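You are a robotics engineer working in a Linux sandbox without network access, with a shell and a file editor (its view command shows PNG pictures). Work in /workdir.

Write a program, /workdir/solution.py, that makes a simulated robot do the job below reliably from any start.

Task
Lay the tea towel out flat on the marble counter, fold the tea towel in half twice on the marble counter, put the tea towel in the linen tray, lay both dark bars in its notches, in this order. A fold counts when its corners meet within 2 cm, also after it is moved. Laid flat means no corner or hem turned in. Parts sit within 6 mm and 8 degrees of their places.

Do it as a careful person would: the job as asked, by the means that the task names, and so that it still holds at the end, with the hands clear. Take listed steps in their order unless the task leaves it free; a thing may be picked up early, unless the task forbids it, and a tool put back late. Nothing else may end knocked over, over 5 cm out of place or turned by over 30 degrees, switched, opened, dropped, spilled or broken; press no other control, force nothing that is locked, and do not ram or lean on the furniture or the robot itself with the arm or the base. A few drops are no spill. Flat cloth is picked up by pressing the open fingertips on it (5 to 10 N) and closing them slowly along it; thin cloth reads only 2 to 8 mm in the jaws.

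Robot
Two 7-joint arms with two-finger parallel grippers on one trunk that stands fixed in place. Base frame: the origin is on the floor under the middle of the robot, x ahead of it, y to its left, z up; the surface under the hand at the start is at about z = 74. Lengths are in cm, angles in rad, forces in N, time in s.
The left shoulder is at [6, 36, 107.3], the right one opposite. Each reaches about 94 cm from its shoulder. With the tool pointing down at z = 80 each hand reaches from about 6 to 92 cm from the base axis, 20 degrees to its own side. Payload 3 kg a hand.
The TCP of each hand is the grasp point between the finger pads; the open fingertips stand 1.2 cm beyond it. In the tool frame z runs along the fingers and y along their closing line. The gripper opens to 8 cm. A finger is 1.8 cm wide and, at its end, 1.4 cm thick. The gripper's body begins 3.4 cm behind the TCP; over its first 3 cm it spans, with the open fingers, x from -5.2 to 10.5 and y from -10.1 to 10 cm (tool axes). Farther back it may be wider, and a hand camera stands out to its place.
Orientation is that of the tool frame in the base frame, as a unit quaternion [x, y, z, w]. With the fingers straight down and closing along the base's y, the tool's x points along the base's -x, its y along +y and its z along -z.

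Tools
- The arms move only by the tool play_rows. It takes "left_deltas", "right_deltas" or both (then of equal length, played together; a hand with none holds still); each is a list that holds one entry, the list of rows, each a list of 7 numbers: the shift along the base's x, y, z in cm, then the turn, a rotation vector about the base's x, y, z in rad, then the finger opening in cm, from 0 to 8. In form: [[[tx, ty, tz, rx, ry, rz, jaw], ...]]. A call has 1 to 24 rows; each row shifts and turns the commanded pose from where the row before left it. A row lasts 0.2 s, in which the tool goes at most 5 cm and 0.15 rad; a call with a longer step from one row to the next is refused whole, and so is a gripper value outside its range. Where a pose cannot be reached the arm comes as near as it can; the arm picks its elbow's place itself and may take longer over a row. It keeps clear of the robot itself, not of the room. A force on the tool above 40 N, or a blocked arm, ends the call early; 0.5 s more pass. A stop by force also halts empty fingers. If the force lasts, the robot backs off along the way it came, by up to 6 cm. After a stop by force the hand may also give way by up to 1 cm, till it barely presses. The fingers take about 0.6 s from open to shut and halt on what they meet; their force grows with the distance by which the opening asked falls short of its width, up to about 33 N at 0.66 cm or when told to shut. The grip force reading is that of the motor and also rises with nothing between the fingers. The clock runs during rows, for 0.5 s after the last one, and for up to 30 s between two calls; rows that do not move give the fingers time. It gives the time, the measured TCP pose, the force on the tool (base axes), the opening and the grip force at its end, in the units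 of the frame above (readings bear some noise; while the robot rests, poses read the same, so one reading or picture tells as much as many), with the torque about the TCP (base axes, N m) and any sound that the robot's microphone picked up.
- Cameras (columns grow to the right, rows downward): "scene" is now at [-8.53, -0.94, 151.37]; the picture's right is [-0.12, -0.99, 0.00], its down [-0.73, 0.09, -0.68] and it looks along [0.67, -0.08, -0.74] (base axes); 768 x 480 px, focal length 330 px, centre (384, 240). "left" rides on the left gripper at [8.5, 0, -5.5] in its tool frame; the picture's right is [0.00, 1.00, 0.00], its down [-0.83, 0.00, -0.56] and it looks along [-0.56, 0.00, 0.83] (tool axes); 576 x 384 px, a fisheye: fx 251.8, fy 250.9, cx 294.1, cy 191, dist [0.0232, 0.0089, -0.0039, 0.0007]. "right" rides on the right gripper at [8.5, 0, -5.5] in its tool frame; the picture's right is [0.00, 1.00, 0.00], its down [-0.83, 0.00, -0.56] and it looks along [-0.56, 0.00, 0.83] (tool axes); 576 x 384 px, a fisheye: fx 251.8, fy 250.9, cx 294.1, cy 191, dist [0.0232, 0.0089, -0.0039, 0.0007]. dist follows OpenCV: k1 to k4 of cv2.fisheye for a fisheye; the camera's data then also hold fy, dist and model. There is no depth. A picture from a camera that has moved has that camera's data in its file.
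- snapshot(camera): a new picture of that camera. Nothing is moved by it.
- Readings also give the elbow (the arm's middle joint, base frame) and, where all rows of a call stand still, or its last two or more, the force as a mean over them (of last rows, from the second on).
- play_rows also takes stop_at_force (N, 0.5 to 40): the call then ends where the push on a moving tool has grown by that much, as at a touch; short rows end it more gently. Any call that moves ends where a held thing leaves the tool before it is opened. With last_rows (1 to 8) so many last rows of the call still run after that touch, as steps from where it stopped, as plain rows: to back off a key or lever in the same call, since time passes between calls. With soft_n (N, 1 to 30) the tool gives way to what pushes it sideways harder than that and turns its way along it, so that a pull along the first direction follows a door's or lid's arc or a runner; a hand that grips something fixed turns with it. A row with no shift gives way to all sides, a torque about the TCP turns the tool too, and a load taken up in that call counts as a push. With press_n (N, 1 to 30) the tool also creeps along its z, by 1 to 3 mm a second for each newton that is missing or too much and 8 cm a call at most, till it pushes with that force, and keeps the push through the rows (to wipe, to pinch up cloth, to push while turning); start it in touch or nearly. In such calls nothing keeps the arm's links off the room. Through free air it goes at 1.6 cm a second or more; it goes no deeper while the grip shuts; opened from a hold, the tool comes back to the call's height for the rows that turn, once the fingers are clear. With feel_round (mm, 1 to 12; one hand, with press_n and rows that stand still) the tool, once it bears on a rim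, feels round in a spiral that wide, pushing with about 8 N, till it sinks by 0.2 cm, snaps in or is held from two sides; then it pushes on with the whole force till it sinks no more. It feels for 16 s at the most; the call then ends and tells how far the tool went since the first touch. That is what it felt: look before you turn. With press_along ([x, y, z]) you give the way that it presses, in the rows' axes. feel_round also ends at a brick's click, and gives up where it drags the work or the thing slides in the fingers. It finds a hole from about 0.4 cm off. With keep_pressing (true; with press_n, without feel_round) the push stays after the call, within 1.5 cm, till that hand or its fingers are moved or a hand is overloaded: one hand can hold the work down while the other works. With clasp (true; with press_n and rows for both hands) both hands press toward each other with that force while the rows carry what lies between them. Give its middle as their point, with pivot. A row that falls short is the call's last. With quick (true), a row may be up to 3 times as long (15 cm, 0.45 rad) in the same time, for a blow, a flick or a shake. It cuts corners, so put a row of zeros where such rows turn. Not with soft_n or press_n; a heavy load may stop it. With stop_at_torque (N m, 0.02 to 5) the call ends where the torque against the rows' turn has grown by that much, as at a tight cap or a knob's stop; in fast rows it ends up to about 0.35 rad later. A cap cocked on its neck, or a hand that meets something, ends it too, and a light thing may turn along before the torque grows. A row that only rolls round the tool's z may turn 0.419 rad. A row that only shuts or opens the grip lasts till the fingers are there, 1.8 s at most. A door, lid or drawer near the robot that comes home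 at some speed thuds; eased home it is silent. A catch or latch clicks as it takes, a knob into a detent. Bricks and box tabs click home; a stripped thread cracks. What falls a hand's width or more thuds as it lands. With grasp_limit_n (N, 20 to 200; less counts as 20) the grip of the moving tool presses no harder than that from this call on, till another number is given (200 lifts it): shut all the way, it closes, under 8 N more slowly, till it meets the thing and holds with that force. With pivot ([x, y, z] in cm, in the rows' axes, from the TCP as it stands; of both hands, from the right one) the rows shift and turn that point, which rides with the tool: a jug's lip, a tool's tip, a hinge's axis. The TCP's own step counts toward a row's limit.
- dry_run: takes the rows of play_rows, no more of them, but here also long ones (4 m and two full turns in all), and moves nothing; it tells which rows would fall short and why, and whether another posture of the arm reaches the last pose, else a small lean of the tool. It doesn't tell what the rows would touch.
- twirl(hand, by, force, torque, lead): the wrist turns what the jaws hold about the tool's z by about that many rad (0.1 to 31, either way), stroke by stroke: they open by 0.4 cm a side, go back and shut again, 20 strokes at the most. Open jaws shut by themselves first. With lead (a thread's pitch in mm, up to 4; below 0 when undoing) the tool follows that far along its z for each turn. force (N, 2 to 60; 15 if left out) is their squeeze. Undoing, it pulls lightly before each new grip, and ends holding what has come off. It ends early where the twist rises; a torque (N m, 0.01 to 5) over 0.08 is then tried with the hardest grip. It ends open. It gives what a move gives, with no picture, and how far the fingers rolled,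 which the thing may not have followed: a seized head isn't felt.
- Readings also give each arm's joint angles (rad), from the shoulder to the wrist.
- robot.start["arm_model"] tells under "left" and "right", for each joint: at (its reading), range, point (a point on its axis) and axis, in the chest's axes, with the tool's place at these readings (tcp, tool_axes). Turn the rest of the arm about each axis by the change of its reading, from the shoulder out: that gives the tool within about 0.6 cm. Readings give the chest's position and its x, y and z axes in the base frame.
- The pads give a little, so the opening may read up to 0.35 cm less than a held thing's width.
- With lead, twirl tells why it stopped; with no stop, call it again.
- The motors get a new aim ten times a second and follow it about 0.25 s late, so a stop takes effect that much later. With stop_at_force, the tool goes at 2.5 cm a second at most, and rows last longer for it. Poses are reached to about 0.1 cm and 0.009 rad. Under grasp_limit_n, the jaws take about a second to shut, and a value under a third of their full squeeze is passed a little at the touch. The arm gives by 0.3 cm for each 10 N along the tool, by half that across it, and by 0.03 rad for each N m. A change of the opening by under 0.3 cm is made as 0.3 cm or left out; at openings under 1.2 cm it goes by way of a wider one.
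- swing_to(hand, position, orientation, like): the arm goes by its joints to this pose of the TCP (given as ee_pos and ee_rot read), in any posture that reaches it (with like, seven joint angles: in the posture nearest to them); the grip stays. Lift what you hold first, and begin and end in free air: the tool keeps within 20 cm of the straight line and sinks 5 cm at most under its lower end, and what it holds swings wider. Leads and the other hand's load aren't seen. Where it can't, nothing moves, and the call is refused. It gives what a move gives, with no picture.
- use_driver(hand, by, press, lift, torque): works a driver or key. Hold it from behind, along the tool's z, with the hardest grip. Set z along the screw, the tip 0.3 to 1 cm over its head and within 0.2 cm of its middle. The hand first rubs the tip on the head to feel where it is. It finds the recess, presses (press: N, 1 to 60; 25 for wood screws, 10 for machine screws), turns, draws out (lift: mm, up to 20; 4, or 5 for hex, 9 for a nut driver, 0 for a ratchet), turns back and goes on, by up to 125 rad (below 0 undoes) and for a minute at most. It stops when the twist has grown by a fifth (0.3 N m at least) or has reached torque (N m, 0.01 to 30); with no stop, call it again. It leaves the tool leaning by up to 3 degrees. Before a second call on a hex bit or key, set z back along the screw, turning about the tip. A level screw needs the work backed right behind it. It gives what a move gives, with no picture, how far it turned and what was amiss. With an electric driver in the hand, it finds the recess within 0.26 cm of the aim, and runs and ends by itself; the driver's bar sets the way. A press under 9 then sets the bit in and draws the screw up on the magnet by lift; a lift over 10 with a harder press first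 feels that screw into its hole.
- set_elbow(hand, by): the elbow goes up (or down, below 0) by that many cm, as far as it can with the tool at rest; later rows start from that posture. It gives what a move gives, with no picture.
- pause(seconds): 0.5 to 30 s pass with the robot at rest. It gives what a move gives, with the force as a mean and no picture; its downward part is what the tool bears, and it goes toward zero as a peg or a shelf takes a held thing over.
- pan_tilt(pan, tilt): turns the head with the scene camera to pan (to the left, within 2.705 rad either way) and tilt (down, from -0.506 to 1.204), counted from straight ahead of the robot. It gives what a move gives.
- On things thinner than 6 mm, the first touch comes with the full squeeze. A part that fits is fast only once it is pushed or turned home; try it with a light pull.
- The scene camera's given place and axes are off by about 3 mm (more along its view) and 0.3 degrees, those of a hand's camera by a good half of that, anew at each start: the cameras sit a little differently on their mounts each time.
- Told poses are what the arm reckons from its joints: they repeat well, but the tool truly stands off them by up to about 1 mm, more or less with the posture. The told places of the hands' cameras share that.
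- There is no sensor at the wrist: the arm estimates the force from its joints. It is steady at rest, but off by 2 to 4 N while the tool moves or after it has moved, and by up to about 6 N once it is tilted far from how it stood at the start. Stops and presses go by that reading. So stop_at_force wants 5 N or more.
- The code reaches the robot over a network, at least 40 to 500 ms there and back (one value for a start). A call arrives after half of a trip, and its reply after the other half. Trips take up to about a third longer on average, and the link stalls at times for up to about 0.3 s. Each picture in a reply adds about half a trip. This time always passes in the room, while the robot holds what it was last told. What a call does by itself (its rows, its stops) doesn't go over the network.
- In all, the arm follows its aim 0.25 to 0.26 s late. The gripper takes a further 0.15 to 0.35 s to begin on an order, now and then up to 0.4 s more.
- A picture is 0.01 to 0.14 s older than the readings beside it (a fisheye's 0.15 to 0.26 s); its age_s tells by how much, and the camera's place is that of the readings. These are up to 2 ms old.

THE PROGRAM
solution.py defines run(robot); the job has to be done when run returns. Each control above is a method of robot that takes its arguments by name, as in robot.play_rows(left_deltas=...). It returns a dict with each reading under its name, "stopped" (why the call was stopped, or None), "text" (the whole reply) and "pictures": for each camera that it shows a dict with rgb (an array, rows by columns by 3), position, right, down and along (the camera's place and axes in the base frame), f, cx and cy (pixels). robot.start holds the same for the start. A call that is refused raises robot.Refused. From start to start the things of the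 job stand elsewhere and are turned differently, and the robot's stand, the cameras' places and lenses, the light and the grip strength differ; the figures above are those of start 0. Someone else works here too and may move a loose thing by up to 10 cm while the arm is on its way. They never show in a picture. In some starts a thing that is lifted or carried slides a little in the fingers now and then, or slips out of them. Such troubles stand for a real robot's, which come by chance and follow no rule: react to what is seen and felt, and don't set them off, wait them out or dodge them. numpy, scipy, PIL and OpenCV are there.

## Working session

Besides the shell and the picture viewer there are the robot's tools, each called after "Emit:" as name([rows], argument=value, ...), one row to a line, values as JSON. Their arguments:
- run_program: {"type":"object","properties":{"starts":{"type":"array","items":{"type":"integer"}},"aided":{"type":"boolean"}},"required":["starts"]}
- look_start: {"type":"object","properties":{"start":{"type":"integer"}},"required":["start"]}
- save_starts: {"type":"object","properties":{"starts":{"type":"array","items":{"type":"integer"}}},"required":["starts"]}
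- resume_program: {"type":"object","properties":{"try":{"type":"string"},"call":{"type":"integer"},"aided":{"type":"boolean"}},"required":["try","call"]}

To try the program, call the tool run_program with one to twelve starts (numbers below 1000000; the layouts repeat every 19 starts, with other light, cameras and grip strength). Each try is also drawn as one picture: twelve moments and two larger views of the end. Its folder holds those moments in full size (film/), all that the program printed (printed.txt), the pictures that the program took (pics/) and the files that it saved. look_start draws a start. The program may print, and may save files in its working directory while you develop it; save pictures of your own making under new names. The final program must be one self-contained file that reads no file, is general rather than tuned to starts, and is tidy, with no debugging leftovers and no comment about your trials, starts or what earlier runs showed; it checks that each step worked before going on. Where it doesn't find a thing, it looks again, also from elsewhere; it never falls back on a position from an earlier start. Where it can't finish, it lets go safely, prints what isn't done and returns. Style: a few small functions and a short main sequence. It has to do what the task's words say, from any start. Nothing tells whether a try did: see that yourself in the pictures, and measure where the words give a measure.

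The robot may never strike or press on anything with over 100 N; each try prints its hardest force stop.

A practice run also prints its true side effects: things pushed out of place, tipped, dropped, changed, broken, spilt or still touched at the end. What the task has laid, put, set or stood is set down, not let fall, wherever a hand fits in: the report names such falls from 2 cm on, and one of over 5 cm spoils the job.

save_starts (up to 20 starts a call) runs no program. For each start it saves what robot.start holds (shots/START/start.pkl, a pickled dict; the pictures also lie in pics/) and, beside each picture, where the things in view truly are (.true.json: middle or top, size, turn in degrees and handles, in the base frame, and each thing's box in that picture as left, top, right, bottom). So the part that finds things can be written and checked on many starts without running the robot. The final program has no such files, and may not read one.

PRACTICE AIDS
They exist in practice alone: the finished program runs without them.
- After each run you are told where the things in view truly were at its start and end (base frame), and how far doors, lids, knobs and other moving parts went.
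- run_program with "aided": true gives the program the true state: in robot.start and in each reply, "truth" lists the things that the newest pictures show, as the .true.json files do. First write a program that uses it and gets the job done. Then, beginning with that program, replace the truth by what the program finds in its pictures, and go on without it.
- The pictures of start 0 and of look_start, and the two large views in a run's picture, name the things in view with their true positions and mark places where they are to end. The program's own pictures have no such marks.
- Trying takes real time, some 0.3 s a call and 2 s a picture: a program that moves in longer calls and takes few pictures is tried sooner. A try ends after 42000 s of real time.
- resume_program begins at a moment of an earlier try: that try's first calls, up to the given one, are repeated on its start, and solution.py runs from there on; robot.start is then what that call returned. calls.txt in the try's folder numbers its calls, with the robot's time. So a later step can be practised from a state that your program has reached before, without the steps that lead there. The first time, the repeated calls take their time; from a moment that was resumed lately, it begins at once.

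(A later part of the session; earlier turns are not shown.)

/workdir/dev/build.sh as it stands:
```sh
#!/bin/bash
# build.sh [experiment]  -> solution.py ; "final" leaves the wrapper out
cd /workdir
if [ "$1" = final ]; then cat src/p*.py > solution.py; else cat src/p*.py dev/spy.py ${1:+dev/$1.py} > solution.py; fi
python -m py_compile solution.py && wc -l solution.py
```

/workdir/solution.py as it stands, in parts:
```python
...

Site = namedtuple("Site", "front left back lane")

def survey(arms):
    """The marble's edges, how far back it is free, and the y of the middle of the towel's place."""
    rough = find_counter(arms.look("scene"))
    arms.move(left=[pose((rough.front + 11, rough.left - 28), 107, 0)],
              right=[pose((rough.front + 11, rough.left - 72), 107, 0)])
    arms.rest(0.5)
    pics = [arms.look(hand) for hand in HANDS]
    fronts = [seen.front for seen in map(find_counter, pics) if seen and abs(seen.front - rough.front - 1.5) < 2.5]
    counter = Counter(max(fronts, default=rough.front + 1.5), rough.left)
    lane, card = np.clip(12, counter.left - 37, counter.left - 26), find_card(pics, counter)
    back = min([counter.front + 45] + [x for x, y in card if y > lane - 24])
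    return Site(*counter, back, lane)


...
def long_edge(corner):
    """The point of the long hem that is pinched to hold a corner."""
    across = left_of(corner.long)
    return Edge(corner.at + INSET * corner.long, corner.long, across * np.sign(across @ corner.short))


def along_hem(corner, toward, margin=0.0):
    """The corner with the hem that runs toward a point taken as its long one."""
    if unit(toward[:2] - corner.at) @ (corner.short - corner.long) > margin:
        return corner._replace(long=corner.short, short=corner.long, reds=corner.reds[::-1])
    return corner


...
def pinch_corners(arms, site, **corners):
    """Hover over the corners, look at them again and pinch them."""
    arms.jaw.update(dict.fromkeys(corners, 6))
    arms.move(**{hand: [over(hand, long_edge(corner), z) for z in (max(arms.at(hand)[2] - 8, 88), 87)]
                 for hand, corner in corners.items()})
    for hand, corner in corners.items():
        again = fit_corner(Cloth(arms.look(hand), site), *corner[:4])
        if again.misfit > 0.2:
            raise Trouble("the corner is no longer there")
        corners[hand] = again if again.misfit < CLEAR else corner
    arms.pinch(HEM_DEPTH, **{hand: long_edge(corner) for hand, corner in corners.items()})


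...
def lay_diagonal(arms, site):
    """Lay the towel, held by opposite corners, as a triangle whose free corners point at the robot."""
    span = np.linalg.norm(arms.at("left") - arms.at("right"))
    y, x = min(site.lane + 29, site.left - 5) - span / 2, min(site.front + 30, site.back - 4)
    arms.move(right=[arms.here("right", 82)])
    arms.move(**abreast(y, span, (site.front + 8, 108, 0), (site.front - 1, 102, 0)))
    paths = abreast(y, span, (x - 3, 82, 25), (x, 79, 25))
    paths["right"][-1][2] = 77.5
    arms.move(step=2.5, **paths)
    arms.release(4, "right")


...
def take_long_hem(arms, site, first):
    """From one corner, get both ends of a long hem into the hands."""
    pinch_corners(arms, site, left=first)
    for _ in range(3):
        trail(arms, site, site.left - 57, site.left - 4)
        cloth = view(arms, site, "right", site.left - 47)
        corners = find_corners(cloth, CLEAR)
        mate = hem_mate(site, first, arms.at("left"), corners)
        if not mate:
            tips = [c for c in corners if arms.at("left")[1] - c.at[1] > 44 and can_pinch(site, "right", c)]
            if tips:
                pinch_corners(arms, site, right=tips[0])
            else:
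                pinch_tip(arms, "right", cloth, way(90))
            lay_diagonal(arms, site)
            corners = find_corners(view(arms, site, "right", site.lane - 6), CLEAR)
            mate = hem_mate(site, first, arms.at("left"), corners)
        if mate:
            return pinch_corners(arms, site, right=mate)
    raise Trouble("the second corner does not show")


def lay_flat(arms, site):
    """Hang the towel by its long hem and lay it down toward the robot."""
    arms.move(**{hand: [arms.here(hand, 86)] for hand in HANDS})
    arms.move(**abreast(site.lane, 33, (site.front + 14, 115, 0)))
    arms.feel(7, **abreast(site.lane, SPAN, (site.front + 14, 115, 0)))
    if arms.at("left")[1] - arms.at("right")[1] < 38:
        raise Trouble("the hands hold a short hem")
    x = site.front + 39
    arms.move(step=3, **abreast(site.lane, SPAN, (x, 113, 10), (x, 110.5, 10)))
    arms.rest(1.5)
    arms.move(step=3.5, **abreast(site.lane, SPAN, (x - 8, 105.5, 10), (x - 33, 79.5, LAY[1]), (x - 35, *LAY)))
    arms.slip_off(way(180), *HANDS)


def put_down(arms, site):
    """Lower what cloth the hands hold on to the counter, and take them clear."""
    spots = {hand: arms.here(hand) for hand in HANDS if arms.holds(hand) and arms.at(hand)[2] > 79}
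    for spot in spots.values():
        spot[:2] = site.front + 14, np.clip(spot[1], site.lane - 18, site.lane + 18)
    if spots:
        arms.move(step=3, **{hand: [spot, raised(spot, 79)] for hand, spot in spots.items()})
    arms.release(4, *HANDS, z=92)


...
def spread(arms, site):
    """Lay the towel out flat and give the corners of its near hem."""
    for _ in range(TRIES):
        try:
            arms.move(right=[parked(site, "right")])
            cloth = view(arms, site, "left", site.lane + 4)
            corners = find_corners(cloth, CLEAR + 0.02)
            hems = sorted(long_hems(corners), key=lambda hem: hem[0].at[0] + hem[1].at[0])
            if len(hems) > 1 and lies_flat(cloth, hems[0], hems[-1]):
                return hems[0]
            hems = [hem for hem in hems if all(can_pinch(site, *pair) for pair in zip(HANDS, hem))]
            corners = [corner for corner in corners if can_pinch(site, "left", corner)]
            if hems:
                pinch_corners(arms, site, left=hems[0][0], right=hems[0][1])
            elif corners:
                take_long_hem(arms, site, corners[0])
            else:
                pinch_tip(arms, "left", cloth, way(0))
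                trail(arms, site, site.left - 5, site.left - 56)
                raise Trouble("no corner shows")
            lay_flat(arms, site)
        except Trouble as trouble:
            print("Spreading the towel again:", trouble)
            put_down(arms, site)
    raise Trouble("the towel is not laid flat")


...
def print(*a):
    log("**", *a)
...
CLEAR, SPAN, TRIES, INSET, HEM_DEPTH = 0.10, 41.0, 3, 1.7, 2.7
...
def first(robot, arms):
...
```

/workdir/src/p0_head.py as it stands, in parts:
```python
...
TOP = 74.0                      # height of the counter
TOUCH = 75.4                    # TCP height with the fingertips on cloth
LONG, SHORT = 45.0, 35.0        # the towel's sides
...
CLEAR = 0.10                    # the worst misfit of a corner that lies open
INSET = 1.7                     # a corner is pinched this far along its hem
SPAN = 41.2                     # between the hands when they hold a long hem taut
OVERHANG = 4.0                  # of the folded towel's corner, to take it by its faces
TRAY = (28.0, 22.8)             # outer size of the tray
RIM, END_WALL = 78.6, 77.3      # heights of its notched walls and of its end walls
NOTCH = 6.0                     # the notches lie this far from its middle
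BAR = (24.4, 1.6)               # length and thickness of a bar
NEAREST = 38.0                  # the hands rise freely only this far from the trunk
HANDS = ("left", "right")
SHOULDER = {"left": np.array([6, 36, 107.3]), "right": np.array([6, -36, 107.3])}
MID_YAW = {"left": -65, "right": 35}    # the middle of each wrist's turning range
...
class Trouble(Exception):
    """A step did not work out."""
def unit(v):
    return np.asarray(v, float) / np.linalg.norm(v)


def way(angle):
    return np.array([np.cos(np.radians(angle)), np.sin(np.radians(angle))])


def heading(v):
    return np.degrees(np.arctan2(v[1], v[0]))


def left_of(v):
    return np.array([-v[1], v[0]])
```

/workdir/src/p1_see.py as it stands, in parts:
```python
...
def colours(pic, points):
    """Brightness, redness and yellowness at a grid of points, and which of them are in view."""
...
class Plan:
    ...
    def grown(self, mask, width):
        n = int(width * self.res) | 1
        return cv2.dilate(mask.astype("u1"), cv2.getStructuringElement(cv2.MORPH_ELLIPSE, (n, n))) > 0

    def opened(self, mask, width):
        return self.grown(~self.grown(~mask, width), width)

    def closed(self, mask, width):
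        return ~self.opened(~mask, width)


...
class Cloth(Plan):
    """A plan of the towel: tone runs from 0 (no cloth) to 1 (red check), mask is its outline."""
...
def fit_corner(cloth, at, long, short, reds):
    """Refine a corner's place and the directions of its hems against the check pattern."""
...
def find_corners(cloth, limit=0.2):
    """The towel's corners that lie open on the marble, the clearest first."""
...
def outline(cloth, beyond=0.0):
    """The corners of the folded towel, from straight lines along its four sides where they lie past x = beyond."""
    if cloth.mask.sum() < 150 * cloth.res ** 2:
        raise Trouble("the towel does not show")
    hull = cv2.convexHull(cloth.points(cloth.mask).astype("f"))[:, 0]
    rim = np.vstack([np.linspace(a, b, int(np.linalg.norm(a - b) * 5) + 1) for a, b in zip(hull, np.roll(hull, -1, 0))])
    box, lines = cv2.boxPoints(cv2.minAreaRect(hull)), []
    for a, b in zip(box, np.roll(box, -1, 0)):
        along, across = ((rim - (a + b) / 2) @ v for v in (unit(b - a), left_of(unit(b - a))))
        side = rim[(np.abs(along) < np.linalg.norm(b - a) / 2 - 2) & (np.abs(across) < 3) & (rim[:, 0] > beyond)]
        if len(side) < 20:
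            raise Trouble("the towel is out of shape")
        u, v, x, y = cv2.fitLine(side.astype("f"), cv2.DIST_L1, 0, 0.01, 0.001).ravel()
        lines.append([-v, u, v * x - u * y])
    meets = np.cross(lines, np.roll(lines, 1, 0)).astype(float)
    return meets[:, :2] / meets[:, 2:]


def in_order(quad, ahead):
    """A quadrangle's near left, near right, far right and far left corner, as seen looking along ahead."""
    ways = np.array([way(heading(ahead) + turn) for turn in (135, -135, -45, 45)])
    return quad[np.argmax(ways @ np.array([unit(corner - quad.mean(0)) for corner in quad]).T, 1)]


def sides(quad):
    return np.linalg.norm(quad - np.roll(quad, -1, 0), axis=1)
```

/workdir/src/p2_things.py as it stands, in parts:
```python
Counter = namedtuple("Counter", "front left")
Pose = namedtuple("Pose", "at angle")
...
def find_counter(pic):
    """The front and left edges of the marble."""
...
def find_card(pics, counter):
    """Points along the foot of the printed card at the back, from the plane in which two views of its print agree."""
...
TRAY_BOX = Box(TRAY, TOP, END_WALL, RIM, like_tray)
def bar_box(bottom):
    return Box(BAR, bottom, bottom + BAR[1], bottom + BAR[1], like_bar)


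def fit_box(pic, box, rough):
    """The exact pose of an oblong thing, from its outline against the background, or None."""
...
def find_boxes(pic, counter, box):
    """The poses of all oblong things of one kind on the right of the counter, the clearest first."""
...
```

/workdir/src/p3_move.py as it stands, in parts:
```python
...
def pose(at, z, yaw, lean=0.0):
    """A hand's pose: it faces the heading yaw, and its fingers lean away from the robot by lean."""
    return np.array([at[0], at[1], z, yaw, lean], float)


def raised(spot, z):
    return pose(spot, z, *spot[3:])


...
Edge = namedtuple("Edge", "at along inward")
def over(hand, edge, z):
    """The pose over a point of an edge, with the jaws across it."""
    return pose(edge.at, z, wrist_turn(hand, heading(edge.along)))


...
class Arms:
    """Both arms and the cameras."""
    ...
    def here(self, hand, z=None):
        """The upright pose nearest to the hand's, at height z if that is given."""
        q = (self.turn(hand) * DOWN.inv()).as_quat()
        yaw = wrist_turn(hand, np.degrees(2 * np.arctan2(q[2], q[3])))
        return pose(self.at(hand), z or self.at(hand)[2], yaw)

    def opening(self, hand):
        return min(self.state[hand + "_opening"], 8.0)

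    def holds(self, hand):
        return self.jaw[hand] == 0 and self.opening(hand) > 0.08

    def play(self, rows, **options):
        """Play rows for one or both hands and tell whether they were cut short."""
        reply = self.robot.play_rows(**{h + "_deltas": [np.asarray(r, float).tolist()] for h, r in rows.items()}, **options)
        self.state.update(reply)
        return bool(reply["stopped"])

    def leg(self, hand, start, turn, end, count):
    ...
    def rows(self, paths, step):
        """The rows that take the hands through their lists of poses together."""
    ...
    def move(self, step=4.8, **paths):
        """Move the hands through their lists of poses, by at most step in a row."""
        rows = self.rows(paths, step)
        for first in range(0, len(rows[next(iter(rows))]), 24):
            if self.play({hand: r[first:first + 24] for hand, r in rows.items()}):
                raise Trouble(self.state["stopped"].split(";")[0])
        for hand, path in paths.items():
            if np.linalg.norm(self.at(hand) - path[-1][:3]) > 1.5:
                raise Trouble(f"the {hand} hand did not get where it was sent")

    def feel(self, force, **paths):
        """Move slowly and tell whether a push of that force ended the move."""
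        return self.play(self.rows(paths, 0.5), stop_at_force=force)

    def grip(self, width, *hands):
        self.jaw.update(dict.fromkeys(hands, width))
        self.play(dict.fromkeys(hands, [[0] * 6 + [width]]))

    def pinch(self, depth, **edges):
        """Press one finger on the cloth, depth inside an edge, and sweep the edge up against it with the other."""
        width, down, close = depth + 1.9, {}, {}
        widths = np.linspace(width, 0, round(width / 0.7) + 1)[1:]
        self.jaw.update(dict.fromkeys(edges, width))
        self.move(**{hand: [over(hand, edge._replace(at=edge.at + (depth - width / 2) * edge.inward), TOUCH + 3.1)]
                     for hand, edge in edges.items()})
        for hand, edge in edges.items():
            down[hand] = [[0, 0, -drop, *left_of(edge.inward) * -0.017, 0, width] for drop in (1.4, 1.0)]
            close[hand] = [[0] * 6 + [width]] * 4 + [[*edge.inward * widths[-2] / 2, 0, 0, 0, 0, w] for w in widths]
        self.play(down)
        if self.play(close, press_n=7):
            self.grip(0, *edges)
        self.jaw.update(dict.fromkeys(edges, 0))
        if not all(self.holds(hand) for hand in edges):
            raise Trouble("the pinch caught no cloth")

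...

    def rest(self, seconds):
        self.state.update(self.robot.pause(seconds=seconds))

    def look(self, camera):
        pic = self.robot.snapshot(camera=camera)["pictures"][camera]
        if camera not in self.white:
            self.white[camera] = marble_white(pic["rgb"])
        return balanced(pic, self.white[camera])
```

View /workdir/v/a.png

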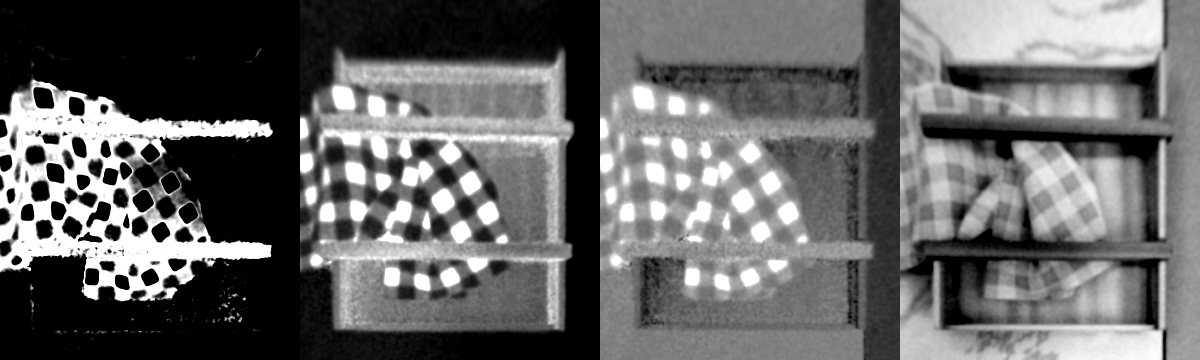

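```bash
cd /workdir; python - <<'E'
p='src/p0_head.py'; s=open(p).read()
s=s.replace("NOTCH = 6.0                     # the notches lie this far from its middle","NOTCH, NOTCH_FLOOR = 6.0, 77.3  # how far the notches lie from its middle, and their height")
open(p,'w').write(s)

p='src/p1_see.py'; s=open(p).read()
old=s[s.index("    if cloth.mask.sum() < 150"):s.index("    for a, b in zip(box")]
s=s.replace(old,'''    body = cloth.closed(cloth.mask, 6)
    rim = cloth.points(body & cloth.grown(~body, 0.6))
    box, lines = cv2.boxPoints(cv2.minAreaRect(rim.astype("f"))), []
''').replace("np.abs(across) < 3)","np.abs(across) < 3.5)")
open(p,'w').write(s)

p='src/p2_things.py'; s=open(p).read()
s=s.rstrip()+'''


def notch_line(tray, end):
    """The pose that a bar has in the far (1) or near (-1) pair of notches."""
    return Pose(tray.at + end * NOTCH * way(tray.angle), tray.angle + 90)


def bar_shift(pic, line):
    """How far a bar that lies in a pair of notches is shifted along them, or None if there is none."""
    out, across = np.meshgrid(np.arange(0, 4, 0.05), np.linspace(-0.4, 0.4, 5))
    ends = []
    for side in (1, -1):
        level = line.at + side * (TRAY[1] / 2 + out[..., None]) * way(line.angle) + across[..., None] * way(line.angle + 90)
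        red = colours(pic, np.dstack([level, np.full_like(out, NOTCH_FLOOR + BAR[1])]))[1].mean(0)
        ends.append(out[0, np.argmax(np.r_[red[:-1] < 0.1, True])])
    spare = (BAR[0] - TRAY[1]) / 2
    if sum(ends) < 1.3 * spare:
        return None
    return (ends[0] - ends[1]) / 2 if min(ends) > 0.2 else (max(ends) - spare) * np.sign(ends[0] - ends[1])
'''
open(p,'w').write(s)

p='src/p3_move.py'; s=open(p).read()
s=s.replace('''    def opening(self, hand):''','''    def aloft(self, hand, z):
        """The upright pose over the hand, at height z or more."""
        x, y, height, yaw, _ = self.here(hand)
        return pose((max(x, NEAREST), y), max(z, height), yaw)

    def opening(self, hand):''')
old=s[s.index("    def pinch(self"):s.index("    def rest(self")]
s=s.replace(old,'''    def press(self, force, **steps):
        """Bear down on what lies under the fingertips, then go on through rows while pressing."""
        return self.play({hand: [[0] * 6 + [self.jaw[hand]]] * 4 + rows for hand, rows in steps.items()}, press_n=force)

    def touch_down(self, **spots):
        """Bring the fingertips to just over the cloth, or to whatever they meet first."""
        self.move(**{hand: [raised(spot, max(self.at(hand)[2] - 4, 80.5)), raised(spot, 80.5)] for hand, spot in spots.items()})
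        self.feel(10, **{hand: [raised(spot, TOUCH + 0.8)] for hand, spot in spots.items()})

    def pinch(self, width, force, **edges):
        """Press the open fingertips on the cloth and close them along it, from wider apart if they catch nothing.

        One finger sweeps an edge inward against the other. Where an edge has no inward, both close alike.
        """
        for extra in (0, 0.9, 1.8):
            self.jaw.update(dict.fromkeys(edges, width + extra))
            widths, step = np.linspace(width + extra, 1.4, round((width + extra - 1.4) / 0.6) + 1, retstep=True)
            self.touch_down(**{hand: over(hand, edge._replace(at=edge.at + (widths[0] / 2 - 2) * edge.inward), TOUCH)
                               for hand, edge in edges.items()})
            self.press(force, **{hand: [[*edge.inward * -step / 2, 0, 0, 0, 0, w] for w in widths[1:]]
                                 for hand, edge in edges.items()})
            self.grip(0, *edges)
            edges = {hand: edge for hand, edge in edges.items() if not self.holds(hand)}
            if not edges:
                return
        raise Trouble("the pinch caught no cloth")

    def rise(self, *hands, z=88):
        self.move(**{hand: [self.here(hand, max(81.5, self.at(hand)[2])), self.aloft(hand, z)] for hand in hands})

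    def release(self, width, *hands):
        self.grip(width, *hands)
        self.rise(*hands)

    def slip_off(self, onward, *hands):
        """Loosen the fingers and draw them onward off the cloth, so that it runs out flat behind them."""
        self.grip(1.4, *hands)
        self.play(dict.fromkeys(hands, [[*onward / 5, 0, 0, 0, 0, 1.4]] * 5))
        self.rise(*hands)

''')
s=s.replace('''    def look(self, camera):
''','''    def look(self, camera):
''')
s=s.replace('''        reply = self.robot.play_rows(**{h + "_deltas": [np.asarray(r, float).tolist()] for h, r in rows.items()}, **options)
        self.state.update(reply)
        return bool(reply["stopped"])
''','''        deltas = {hand + "_deltas": [np.asarray(r, float).tolist()] for hand, r in rows.items()}
        try:
            self.state.update(self.robot.play_rows(**deltas, **options))
        except self.robot.Refused as refusal:
            raise Trouble(f"a move was refused: {refusal}") from refusal
        return bool(self.state["stopped"])
''')
open(p,'w').write(s.rstrip()+"\n")
E
cat > src/p4_towel.py <<'E'


# ---------------------------------------------------------------- finding the way about

Site = namedtuple("Site", "front left back lane")


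def first_sight(arms):
    for tilt in (0.85, 0.7, 1.0, 0.85):
        counter = find_counter(arms.look("scene"))
        if counter:
            return counter
        arms.robot.pan_tilt(pan=0, tilt=tilt)
    raise Trouble("the marble counter does not show")


def survey(arms):
    """The marble's edges, how far back it is free, and the y of the middle of the towel's place."""
    rough = first_sight(arms)
    arms.move(left=[pose((rough.front + 11, rough.left - 28), 107, 0)],
              right=[pose((rough.front + 11, rough.left - 72), 107, 0)])
    arms.rest(0.5)
    pics = [arms.look(hand) for hand in HANDS]
    fronts = [seen.front for seen in map(find_counter, pics) if seen and abs(seen.front - rough.front - 1.5) < 2.5]
    counter = Counter(max(fronts, default=rough.front + 1.5) + 0.25, rough.left)
    lane, card = np.clip(counter.left - 34, 8, 21), find_card(pics, counter)
    back = min([counter.front + 45] + [x for x, y in card if y > lane - 24])
    return Site(*counter, back, lane)


def parked(site, hand):
    return pose((site.front + 10, site.lane + {"left": 26, "right": -44}[hand]), 104, 0)


def see_cloth(arms, site, hand, z=TOP + 0.1):
    cloth = Cloth(arms.look(hand), site, z)
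    if cloth.mask.sum() < 60 * cloth.res ** 2:
        raise Trouble("the towel does not show")
    return cloth


def view(arms, site, hand, at, height, z=TOP + 0.1):
    """The towel at the level z, as one hand's camera sees it from over a place."""
    arms.jaw[hand] = 1.5
    arms.move(**{hand: [pose((max(at[0], NEAREST), at[1]), height, 0)]})
    return see_cloth(arms, site, hand, z)


def overview(arms, site):
    """The towel as seen from over its place, or else from over the tray."""
    arms.move(right=[parked(site, "right")])
    with suppress(Trouble):
        cloth = view(arms, site, "left", (site.front + 12, site.lane + 2), 107)
        if cloth.points(cloth.mask)[:, 1].mean() > site.lane - 28:
            return cloth
    arms.move(left=[parked(site, "left")])
    return view(arms, site, "right", (site.front + 12, site.lane - 44), 107)


def abreast(y, span, *points):
    """Paths for both hands, facing each other, through points (x, z) or (x, z, lean)."""
    return {hand: [pose((x, y + side * span / 2), z, -90 * side, *lean) for x, z, *lean in points]
            for hand, side in zip(HANDS, (1, -1))}


def put_down(arms, site):
    """Lower what cloth the hands hold on to the counter, and take them clear."""
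    paths = {}
    for hand in HANDS:
        if arms.holds(hand) and (arms.at(hand)[2] > 82 or arms.at(hand)[0] < site.front):
            start = arms.aloft(hand, 88)
            spot = pose((site.front + 14, np.clip(start[1], site.lane - 18, site.lane + 18)), *start[2:])
            paths[hand] = [start, spot, raised(spot, 81)]
    with suppress(Trouble):
        arms.move(step=3, **paths)
    with suppress(Trouble):
        arms.release(4, *HANDS)


# ---------------------------------------------------------------- spreading the towel

def long_edge(corner):
    """The point of the long hem that is pinched to hold a corner."""
    across = left_of(corner.long)
    return Edge(corner.at + INSET * corner.long, corner.long, across * np.sign(across @ corner.short))


def along_hem(corner, toward):
    """The corner with the hem that runs toward a point taken as its long one."""
    if (toward[:2] - corner.at) @ (corner.short - corner.long) > 0:
        return corner._replace(long=corner.short, short=corner.long, reds=corner.reds[::-1])
    return corner


def can_pinch(site, hand, corner):
    spot = over(hand, long_edge(corner), TOUCH)
    return (np.linalg.norm(spot[:2] - SHOULDER[hand][:2]) < 80 and abs(spot[3] - MID_YAW[hand]) < 155
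            and site.front - 1.5 < spot[0] < site.back - 9)


def refit(cloth, corner):
    """The corner as it shows in a closer picture."""
    again = fit_corner(cloth, *corner[:4])
    if again.misfit > 0.2:
        raise Trouble("the towel is no longer where it was")
    return again if again.misfit < CLEAR else corner


def pinch_corners(arms, site, **corners):
    """Hover over the corners, look at them again and pinch them."""
    arms.jaw.update(dict.fromkeys(corners, 6))
    arms.move(**{hand: [over(hand, long_edge(corner), z) for z in (max(arms.at(hand)[2] - 8, 88), 87)]
                 for hand, corner in corners.items()})
    arms.pinch(4.8, 8, **{hand: long_edge(refit(Cloth(arms.look(hand), site), corner)) for hand, corner in corners.items()})


def trail(arms, site):
    """Hang the towel from the left hand and draw it along the counter, so that its lowest corner trails behind."""
    x, end = site.front + 13, min(site.left - 4, site.lane + 28)
    arms.move(left=[pose((x, arms.at("left")[1]), 104, arms.here("left")[3]), pose((x, end - 39), 138, -90),
                    pose((x, end - 54), 136, -90)], right=[parked(site, "right")] * 3)
    arms.rest(1)
    arms.move(step=3, left=[pose((x, end - 50), 132, -90), pose((x, end - 21), 122, -90), pose((x, end), 101, -90)])


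def take_tail(arms, site):
    """Pinch the end of the trailing towel with the right hand, and give the length of cloth between the hands."""
    held = arms.at("left")
    cloth = view(arms, site, "right", (site.front + 11, held[1] - 42), 102)
    points = cloth.points(cloth.opened(cloth.mask, 2))
    depth = points[:, 1] - points[:, 1].min()
    tips = [c for c in find_corners(cloth, CLEAR) if c.at[1] < points[:, 1].min() + 3 and can_pinch(site, "right", c)]
    if tips:
        pinch_corners(arms, site, right=tips[0])
    else:
        arms.pinch(7, 8, right=Edge(points[np.abs(depth - 3) < 1].mean(0) - 3 * way(90), way(0), way(90)))
    return np.linalg.norm((held - arms.at("right"))[:2]) + 0.6 * (held[2] - TOP)


def lay_diagonal(arms, site, span):
    """Lay the towel, held by opposite corners, as a triangle whose free corners point at the robot."""
    y = min(site.lane + 29, site.left - 5) - span / 2
    near, far = max(site.front + 1, NEAREST - 2), min(site.front + 28, site.back - 8)
    arms.rise("right", z=82)
    arms.move(**abreast(y, span, (site.front + 10, 108), (near, 106)))
    arms.rest(0.5)
    arms.move(step=2.5, **abreast(y, span, (near + 1, 103), (near + 13, 98), (far, 81)))
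    arms.release(4, "right")


def hem_mate(arms, site, first):
    """The triangle's free corner that shares a long hem with the first one, which the left hand holds."""
    held = arms.at("left")
    for corner in find_corners(view(arms, site, "right", (site.front + 9, held[1] - 36), 101), CLEAR):
        corner = along_hem(corner, held)
        if (sum(corner.reds + first.reds) % 2 and 24 < held[1] - corner.at[1] < 42
                and unit(held[:2] - corner.at) @ corner.long > 0.8 and can_pinch(site, "right", corner)):
            return corner
    return None


def lay_flat(arms, site):
    """Hang the towel by its long hem and lay it down toward the robot."""
    arms.rise(*HANDS, z=84)
    arms.move(**abreast(site.lane, 35, (site.front + 14, 115)))
    arms.feel(10, **abreast(site.lane, SPAN, (site.front + 14, 115)))
    if arms.at("left")[1] - arms.at("right")[1] < 38:
        raise Trouble("the hands hold no long hem")
    x = np.clip(site.back + 1.5, site.front + 36.5, site.front + 39)
    arms.move(step=3, **abreast(site.lane, SPAN, (x, 113, 10), (x, 110.5, 10)))
    arms.rest(1.5)
    arms.move(step=3.5, **abreast(site.lane, SPAN, (x - 8, 105.5, 10), (x - 33, 79.5), (x - 35, 76.2)))
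    arms.slip_off(4.5 * way(180), *HANDS)


def spread_by_hem(arms, site, hem):
    pinch_corners(arms, site, left=hem[0], right=hem[1])
    lay_flat(arms, site)


def spread_by_corner(arms, site, first):
    """From one corner, get the corner opposite, then the other end of its long hem, and lay the towel down."""
    pinch_corners(arms, site, left=first)
    for _ in range(2):
        trail(arms, site)
        lay_diagonal(arms, site, min(take_tail(arms, site) - 1, 51))
        mate = hem_mate(arms, site, first)
        if mate:
            pinch_corners(arms, site, right=mate)
            return lay_flat(arms, site)
    raise Trouble("the second corner does not show")


def shake_out(arms, site, cloth):
    """Pinch the towel anywhere, let it hang and set it down anew in its place."""
    points = cloth.points(~cloth.grown(~cloth.mask, 7) & (cloth.x > site.front + 3) & (cloth.x < site.front + 30))
    if not len(points):
        raise Trouble("the towel is out of reach")
    at = points[np.random.default_rng().integers(len(points))]
    hand = "left" if at[1] > site.lane - 20 else "right"
    arms.move(**{other: [pose(at, 100, 0) if other == hand else parked(site, other)] for other in HANDS})
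    arms.pinch(6, 8, **{hand: Edge(at, way(0), np.zeros(2))})
    arms.rise(hand, z=122)
    if hand == "left":
        trail(arms, site)
    put_down(arms, site)


def shear(corners):
    """By how much the diagonals differ: above 0 where the far hem lies to the left of the near one."""
    near_left, near_right, far_right, far_left = [corner.at for corner in corners]
    return np.linalg.norm(near_right - far_left) - np.linalg.norm(near_left - far_right)


def between(corners, across, back):
    """The point of the flat towel at fractions of its length from the left and of its depth from the front."""
    a, b, c, d = [corner.at for corner in corners]
    return (1 - back) * (a + across * (b - a)) + back * (d + across * (c - d))


def square_up(arms, site, corners):
    """Smooth the towel square, by stroking its shorter diagonal outward with both hands."""
    backs = (0.09, 0.78) if shear(corners) > 0 else (0.78, 0.09)
    left, right = between(corners, 0.07, backs[0]), between(corners, 0.93, backs[1])
    stroke = unit(left - right) * min(abs(shear(corners)) / 3, 1.5) / 5
    arms.jaw.update(left=0, right=0)
    arms.move(left=[pose(left, 92, 0)], right=[pose(right, 92, 0)])
    arms.touch_down(left=pose(left, TOUCH, 0), right=pose(right, TOUCH, 0))
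    arms.press(5, left=[[*stroke, 0, 0, 0, 0, 0]] * 5, right=[[*-stroke, 0, 0, 0, 0, 0]] * 5)
    arms.rise(*HANDS)


def long_hems(corners):
    """The pairs of corners that a long hem joins, the nearest first, each with its left corner first."""
    hems = [(along_hem(a, b.at), along_hem(b, a.at)) for a, b in permutations(corners, 2)
            if a.at[1] > b.at[1] and 38 < np.linalg.norm(a.at - b.at) < LONG + 1.5 and sum(a.reds + b.reds) % 2]
    hems = [(a, b) for a, b in hems if min(unit(b.at - a.at) @ a.long, unit(a.at - b.at) @ b.long) > 0.85]
    return sorted(hems, key=lambda hem: hem[0].at[0] + hem[1].at[0])


def lies_flat(site, cloth, corners):
    """Whether these are the corners of the towel lying flat in its place, from the near left round to the far left."""
    quad = np.array([corner.at for corner in corners])
    covered = cloth.at(cloth.mask.astype("f"), between(corners, *np.mgrid[0.04:0.97:0.02, 0.1:0.95:0.05].reshape(2, -1, 1)))
    return (covered.mean() > 0.98 and np.abs(sides(quad) - [LONG, SHORT] * 2).max() < 1.5 and abs(shear(corners)) < 8
            and np.abs(quad.mean(0) - (site.front + 19, site.lane)).max() < 6 and abs(quad[0, 0] - quad[1, 0]) < 8)


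def spread(arms, site):
    """Lay the towel out flat and square, and give its corners."""
    done = []
    for _ in range(12):
        cloth = overview(arms, site)
        corners = find_corners(cloth, CLEAR + 0.02)
        hems = long_hems(corners)
        all_four = hems[0] + hems[-1][::-1] if len(hems) > 1 else None
        if all_four and lies_flat(site, cloth, all_four):
            if abs(shear(all_four)) < 1 or done[-3:] == [square_up] * 3:
                return all_four
            step, handle = square_up, all_four
        else:
            ways = [(spread_by_hem, hem) for hem in hems if all(can_pinch(site, *pair) for pair in zip(HANDS, hem))]
            ways += [(spread_by_corner, corner) for corner in corners if can_pinch(site, "left", corner)]
            step, handle = next((pair for pair in ways if done[-2:] != [pair[0]] * 2), (shake_out, cloth))
        done.append(step)
        try:
            step(arms, site, handle)
        except Trouble as trouble:
            print("Spreading the towel again:", trouble)
            put_down(arms, site)
    raise Trouble("the towel is not laid flat")
E
cat > src/p5_fold.py <<'E'


# ---------------------------------------------------------------- folding

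def check_size(quad, length, width, slack):
    if np.abs(sides(quad) - [length, width] * 2).max() > slack:
        raise Trouble("the fold is not even")
    return quad


def hem_middle(near, far, side):
    """Where the short hem on the left (1) or right (-1) is pinched to fold the towel."""
    along = -side * left_of(unit(far.at - near.at))
    return Edge((near.at + far.at) / 2 + 2.5 * along, along, np.zeros(2))


def fold_once(arms, site, corners):
    """Lift the towel by the middles of its short hems and lay it down doubled, with the open edge to the robot."""
    ends = {"left": (corners[0], corners[3], 1), "right": (corners[1], corners[2], -1)}
    arms.jaw.update(left=4.8, right=4.8)
    arms.move(**{hand: [over(hand, hem_middle(*end), 92)] for hand, end in ends.items()})
    for hand, (near, far, side) in ends.items():
        cloth = Cloth(arms.look(hand), site)
        ends[hand] = refit(cloth, near), refit(cloth, far), side
    arms.pinch(4.8, 7, **{hand: hem_middle(*end) for hand, end in ends.items()})
    left, right = arms.at("left"), arms.at("right")
    span, x = np.linalg.norm(left - right), max(site.front - 2, NEAREST - 2)
    arms.move(step=3, **abreast(site.lane, span, ((left[0] + right[0]) / 2, 94), (x, 94)))
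    arms.rest(1)
    arms.move(step=2.5, **abreast(site.lane, span, (x + 5, 90.5), (x + 13, 87.5), (x + 19, 83), (x + 23, 76.8)))
    arms.release(6, *HANDS)


def see_strip(arms, site):
    arms.move(right=[parked(site, "right")])
    cloth = view(arms, site, "left", (max(site.front - 2, NEAREST - 2) + 16, site.lane), 103, TOP + 0.4)
    return check_size(in_order(outline(cloth), way(0)), LONG + 0.6, SHORT / 2 + 0.4, 2.2)


def fold_end(arms, strip, side):
    """Fold the strip's left (1) or right (-1) end on to the other, if the pinch there catches both layers."""
    across = left_of(unit(strip[1] - strip[0]))
    start, end = [near + 8.5 * unit(far - near) for near, far in (strip[[0, 3]], strip[[1, 2]])][::side]
    along = unit(end - start)
    at = lambda point, onward, z: pose(point + onward * along, z, heading(across))
    arms.pinch(5.3, 10, left=Edge(start, across, along))
    depth = (arms.at("left")[:2] - start) @ along
    arms.move(step=2.5, left=[at(start, depth + 3, 80)])
    if arms.opening("left") < 0.34:
        arms.move(step=2, left=[at(start, depth, 76.6)])
        arms.release(7, "left")
        return False
    arms.move(step=2.5, left=[at(start, depth + 9, 87), at(start, depth + 20, 91), at(end, -depth - 11, 87),
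                              at(end, -depth - 4, 81), at(end, 0.1 - depth, 76.6)])
    arms.release(7, "left")
    return True


def fold_again(arms, site, side):
    """Fold the strip, from the given side if its layers can be caught there, and tell from which side it was."""
    for side in (side, -side, side):
        if fold_end(arms, see_strip(arms, site), side):
            return side
    raise Trouble("the pinch catches one layer only")


# ---------------------------------------------------------------- into the tray

def see_tray(arms, site):
    """The tray's pose, and the picture that shows it."""
    arms.jaw["right"] = 8
    for x, y in ((11, -86), (14, -78), (14, -94), (22, -86)):
        arms.move(right=[pose((site.front + x, site.left + y), 106, 0)])
        pic = arms.look("right")
        for tray in find_boxes(pic, site, TRAY_BOX):
            return tray, pic
    raise Trouble("the tray does not show")


def slide_to_edge(arms, site, side):
    """Slide the folded towel till its four corners stand out over the counter's front edge; give their y."""
    goal, inward = np.array([site.front - OVERHANG, site.lane - 9]), way(52 * side)
    at = (max(site.front - 2, NEAREST - 2) + 14, site.lane - 13 * side)
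    for _ in range(4):
        quad = outline(view(arms, site, "left", at, 99, TOP + 0.9), site.front + 1)
        quad = check_size(in_order(quad, way(heading(inward) - 52 * side)), LONG / 2 + 0.3, SHORT / 2 + 0.5, 2.5)
        corner, opposite = quad[[1, 3] if side > 0 else [0, 2]]
        inward = unit(opposite - corner)
        if abs(corner[0] - goal[0]) < 0.5 and abs(heading(inward)) < 8:
            return corner[1]
        shift, turn = goal + 12 * way(0) - corner - 12 * inward, -heading(inward)
        count = min(20, 3 + int(max(np.linalg.norm(shift) / 1.3, abs(turn) / 5)))
        arms.jaw["left"] = 8
        arms.touch_down(left=pose(corner + 12 * inward, TOUCH, -turn / 2))
        arms.press(4, left=[[*shift / count, 0, 0, 0, np.radians(turn) / count, 8]] * count)
        arms.rise("left")
        at, inward = goal + (14, 0), way(0)
    raise Trouble("the towel does not slide to the edge")


def take_corners(arms, site, y):
    """Scoop the overhanging corners up with the lower finger, grip them by their faces and lift the towel."""
    lean = np.clip(65 - 2.3 * (41 - site.front), 40, 65)
    fingers, upward = way(lean - 90), way(lean)
    scoop = np.array([(-4.5, -4.4, 8), (-1.2, -4.4, 8), (-1.3, -3.4, 7), (-1.6, -2.3, 6), (-1.9, -1.3, 5), (-1.9, -0.5, 4),
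                      (-1.2, -0.3, 3.4), (-0.6, -0.2, 2.8), (-0.6, 0, 2), (-0.6, 0.1, 1.4)])
    tips, widths = scoop[:, :2], scoop[:, 2]
    tips[:-3, 1] = np.maximum(tips[:-3, 1], 2.1 - widths[:-3] * upward[1])
    path = tips + (site.front, TOP) - 1.2 * fingers + widths[:, None] / 2 * upward
    spot = lambda x, z, tilt=lean: pose((x, y), z, 90, tilt)
    arms.jaw["right"] = 8
    arms.move(left=[parked(site, "left")] * 2, right=[spot(site.front + 8, 94, 0), spot(path[0, 0], 82)])
    arms.move(step=2, right=[spot(*path[0]), spot(*path[1])])
    arms.play({"right": [[dx, 0, dz, 0, 0, 0, w] for (dx, dz), w in zip(np.diff(path[1:], axis=0), widths[2:])]})
    arms.grip(0, "right")
    if arms.opening("right") < 0.34:
        arms.grip(4, "right")
        arms.move(step=2, right=[spot(*path[-1] - 5 * fingers)])
        raise Trouble("the grip missed the corners")
    arms.move(step=2.5, right=[spot(site.front, 81, lean - 10), spot(site.front + 5, 93, 20), spot(site.front + 14, 104, 0)])


def lay_in_tray(arms, tray, side):
    """Lay the towel down along its diagonal, so that the held corners end in the tray's far right corner."""
    back = way(tray.angle + 142)
    at = lambda distance, z: pose(tray.at + (distance - 14.25) * back + 0.8 * way(tray.angle + 90), z,
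                                  tray.angle - 38 - 90 * side)
    arms.move(step=3, right=[at(36, 106), at(36, 102.5)])
    arms.rest(0.5)
    arms.move(step=2, right=[at(27, 100), at(17, 93), at(10, 85), at(7, 80.5)])
    arms.feel(10, right=[at(5, 77.5)])
    arms.slip_off(-3.3 * back, "right")


def check_stowed(arms, site):
    """Make sure that the towel lies folded in the tray."""
    tray, _ = see_tray(arms, site)
    quad = outline(view(arms, site, "right", tray.at - (2, 0), 100, TOP + 1.7))
    check_size(in_order(quad, way(tray.angle)), SHORT / 2 + 0.5, LONG / 2 + 0.3, 2)
    if np.linalg.norm(quad.mean(0) - tray.at) > 3.5:
        raise Trouble("the towel is not in the tray")


def stow_towel(arms, site):
    """Spread the towel, fold it twice and put it in the tray, starting over where a step goes wrong."""
    for _ in range(TRIES):
        try:
            corners = spread(arms, site)
            fold_once(arms, site, corners)
            side = fold_again(arms, site, 1 if shear(corners) > 0 else -1)
            y = slide_to_edge(arms, site, side)
            tray, _ = see_tray(arms, site)
            take_corners(arms, site, y)
            lay_in_tray(arms, tray, side)
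            return check_stowed(arms, site)
        except Trouble as trouble:
            print("Starting over with the towel:", trouble)
            put_down(arms, site)
    raise Trouble("the towel is not folded and in the tray, and no bar is laid")
E
cat > src/p6_bars.py <<'E'


# ---------------------------------------------------------------- the bars

def over_bar(bar, z):
    return pose(bar.at, z, bar.angle)


def take_bar(arms, site, bar, bottom):
    """Look at a bar again from close by and grip it by its middle; give where it lay."""
    arms.jaw["right"] = 3.1
    arms.move(right=[pose(bar.at - 3 * way(bar.angle), 94, bar.angle)])
    if bottom == TOP:
        bar = fit_box(arms.look("right"), bar_box(bottom), bar)
        if not bar:
            raise Trouble("the bar is no longer where it was")
    spot = over_bar(bar._replace(at=bar.at - 0.2 * way(bar.angle - 90)), bottom + GRIP_HEIGHT)
    arms.move(right=[raised(spot, 84), raised(spot, max(79.5, spot[2] + 3))])
    if arms.feel(10, right=[spot]) and arms.at("right")[2] > spot[2] + 0.5:
        raise Trouble("something is in the fingers' way")
    arms.grip(0, "right")
    if abs(arms.opening("right") - BAR[1]) > 0.4:
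        raise Trouble("the grip missed the bar")
    return bar


def seat_bar(arms, line):
    """Lower the held bar into a pair of notches, feeling for them where it comes down on the rim."""
    seated, clear = NOTCH_FLOOR + GRIP_HEIGHT, RIM + GRIP_HEIGHT + 1.2
    wiggle = [[*way(line.angle + 90) * 0.15 * x, 0, 0, 0, 0.02 * turn, 0]
              for x, turn in ((1, 0), (-2, 0), (1, 0), (0, 1), (0, -1), (0, -1), (0, 1))]
    for miss in (0, 0.35, -0.35, 0.7, -0.7, 0):
        spot = over_bar(line._replace(at=line.at + miss * way(line.angle - 90)), clear)
        arms.move(step=3, right=[arms.here("right", clear), spot])
        if not arms.feel(6, right=[raised(spot, seated - 0.8)]):
            break
        if arms.at("right")[2] > seated + 0.35:
            arms.press(5, right=wiggle)
        if arms.at("right")[2] < seated + 0.35:
            return
    raise Trouble("the bar does not find the notches")


def move_bar(arms, site, bar, bottom, line):
    """Bring a bar into a pair of notches, or else set it back down."""
    try:
        bar = take_bar(arms, site, bar, bottom)
        seat_bar(arms, line)
    except Trouble as trouble:
        print("Laying a bar again:", trouble)
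        if arms.holds("right"):
            with suppress(Trouble):
                arms.move(step=3, right=[arms.here("right", 82), over_bar(bar, 82)])
                arms.feel(6, right=[over_bar(bar, bottom + GRIP_HEIGHT - 0.5)])
    arms.release(3.1, "right")


def stray_bars(pic, site, tray, filled):
    """The bars that lie in no notch, each with the height of its underside, the one nearest to the robot first."""
    in_tray = lambda bar: np.abs([(bar.at - tray.at) @ way(tray.angle + turn) / size
                                  for turn, size in zip((0, 90), TRAY)]).max() < 0.5
    loose = [(bar, TOP) for bar in find_boxes(pic, site, bar_box(TOP)) if not in_tray(bar)
             and all(abs((bar.at - line.at) @ way(tray.angle)) > 5 for line in filled)]
    fallen = [(bar, NOTCH_FLOOR - 0.3) for bar in find_boxes(pic, site, bar_box(NOTCH_FLOOR)) if in_tray(bar)
              and all(np.linalg.norm(bar.at - line.at) > 3 for line in filled)]
    return sorted(loose, key=lambda found: found[0].at[0]) + fallen


def lay_bars(arms, site):
    """Lay a bar in each pair of notches, looking after each one."""
    for _ in range(10):
        tray, pic = see_tray(arms, site)
        lines = [notch_line(tray, end) for end in (1, -1)]
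        shifts = [bar_shift(pic, line) for line in lines]
        filled = [line for line, shift in zip(lines, shifts) if shift is not None]
        for line, shift in zip(lines, shifts):
            if shift is None:
                for bar, bottom in stray_bars(pic, site, tray, filled)[:1]:
                    move_bar(arms, site, bar, bottom, line)
                break
            if abs(shift) > 0.4:
                move_bar(arms, site, line._replace(at=line.at + shift * way(line.angle)), NOTCH_FLOOR, line)
                break
        else:
            return
    raise Trouble("the bars are not both in their notches")


def run(robot):
    arms = Arms(robot)
    try:
        site = survey(arms)
        stow_towel(arms, site)
        lay_bars(arms, site)
        print("The towel lies folded in the tray, under both bars.")
    except Trouble as trouble:
        print("Not done:", trouble)
        with suppress(Trouble):
            arms.release(4, *HANDS)
E
python - <<'E'
p='/workdir/src/p0_head.py'; s=open(p).read()
s=s.replace("NEAREST = 38.0","GRIP_HEIGHT = 1.7               # of the TCP over a held bar's underside\nTRIES = 5\nNEAREST = 38.0")
open(p,'w').write(s)
p='/workdir/src/p3_move.py'; s=open(p).read()
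s=s.replace("for first in range(0, len(rows[next(iter(rows))]), 24):","for first in range(0, max(map(len, rows.values()), default=0), 24):")
open(p,'w').write(s)
E
dev/build.sh final; python -m pyflakes solution.py 2>&1 | head
```

```text
1056 solution.py
python3.13: No module named pyflakes
```

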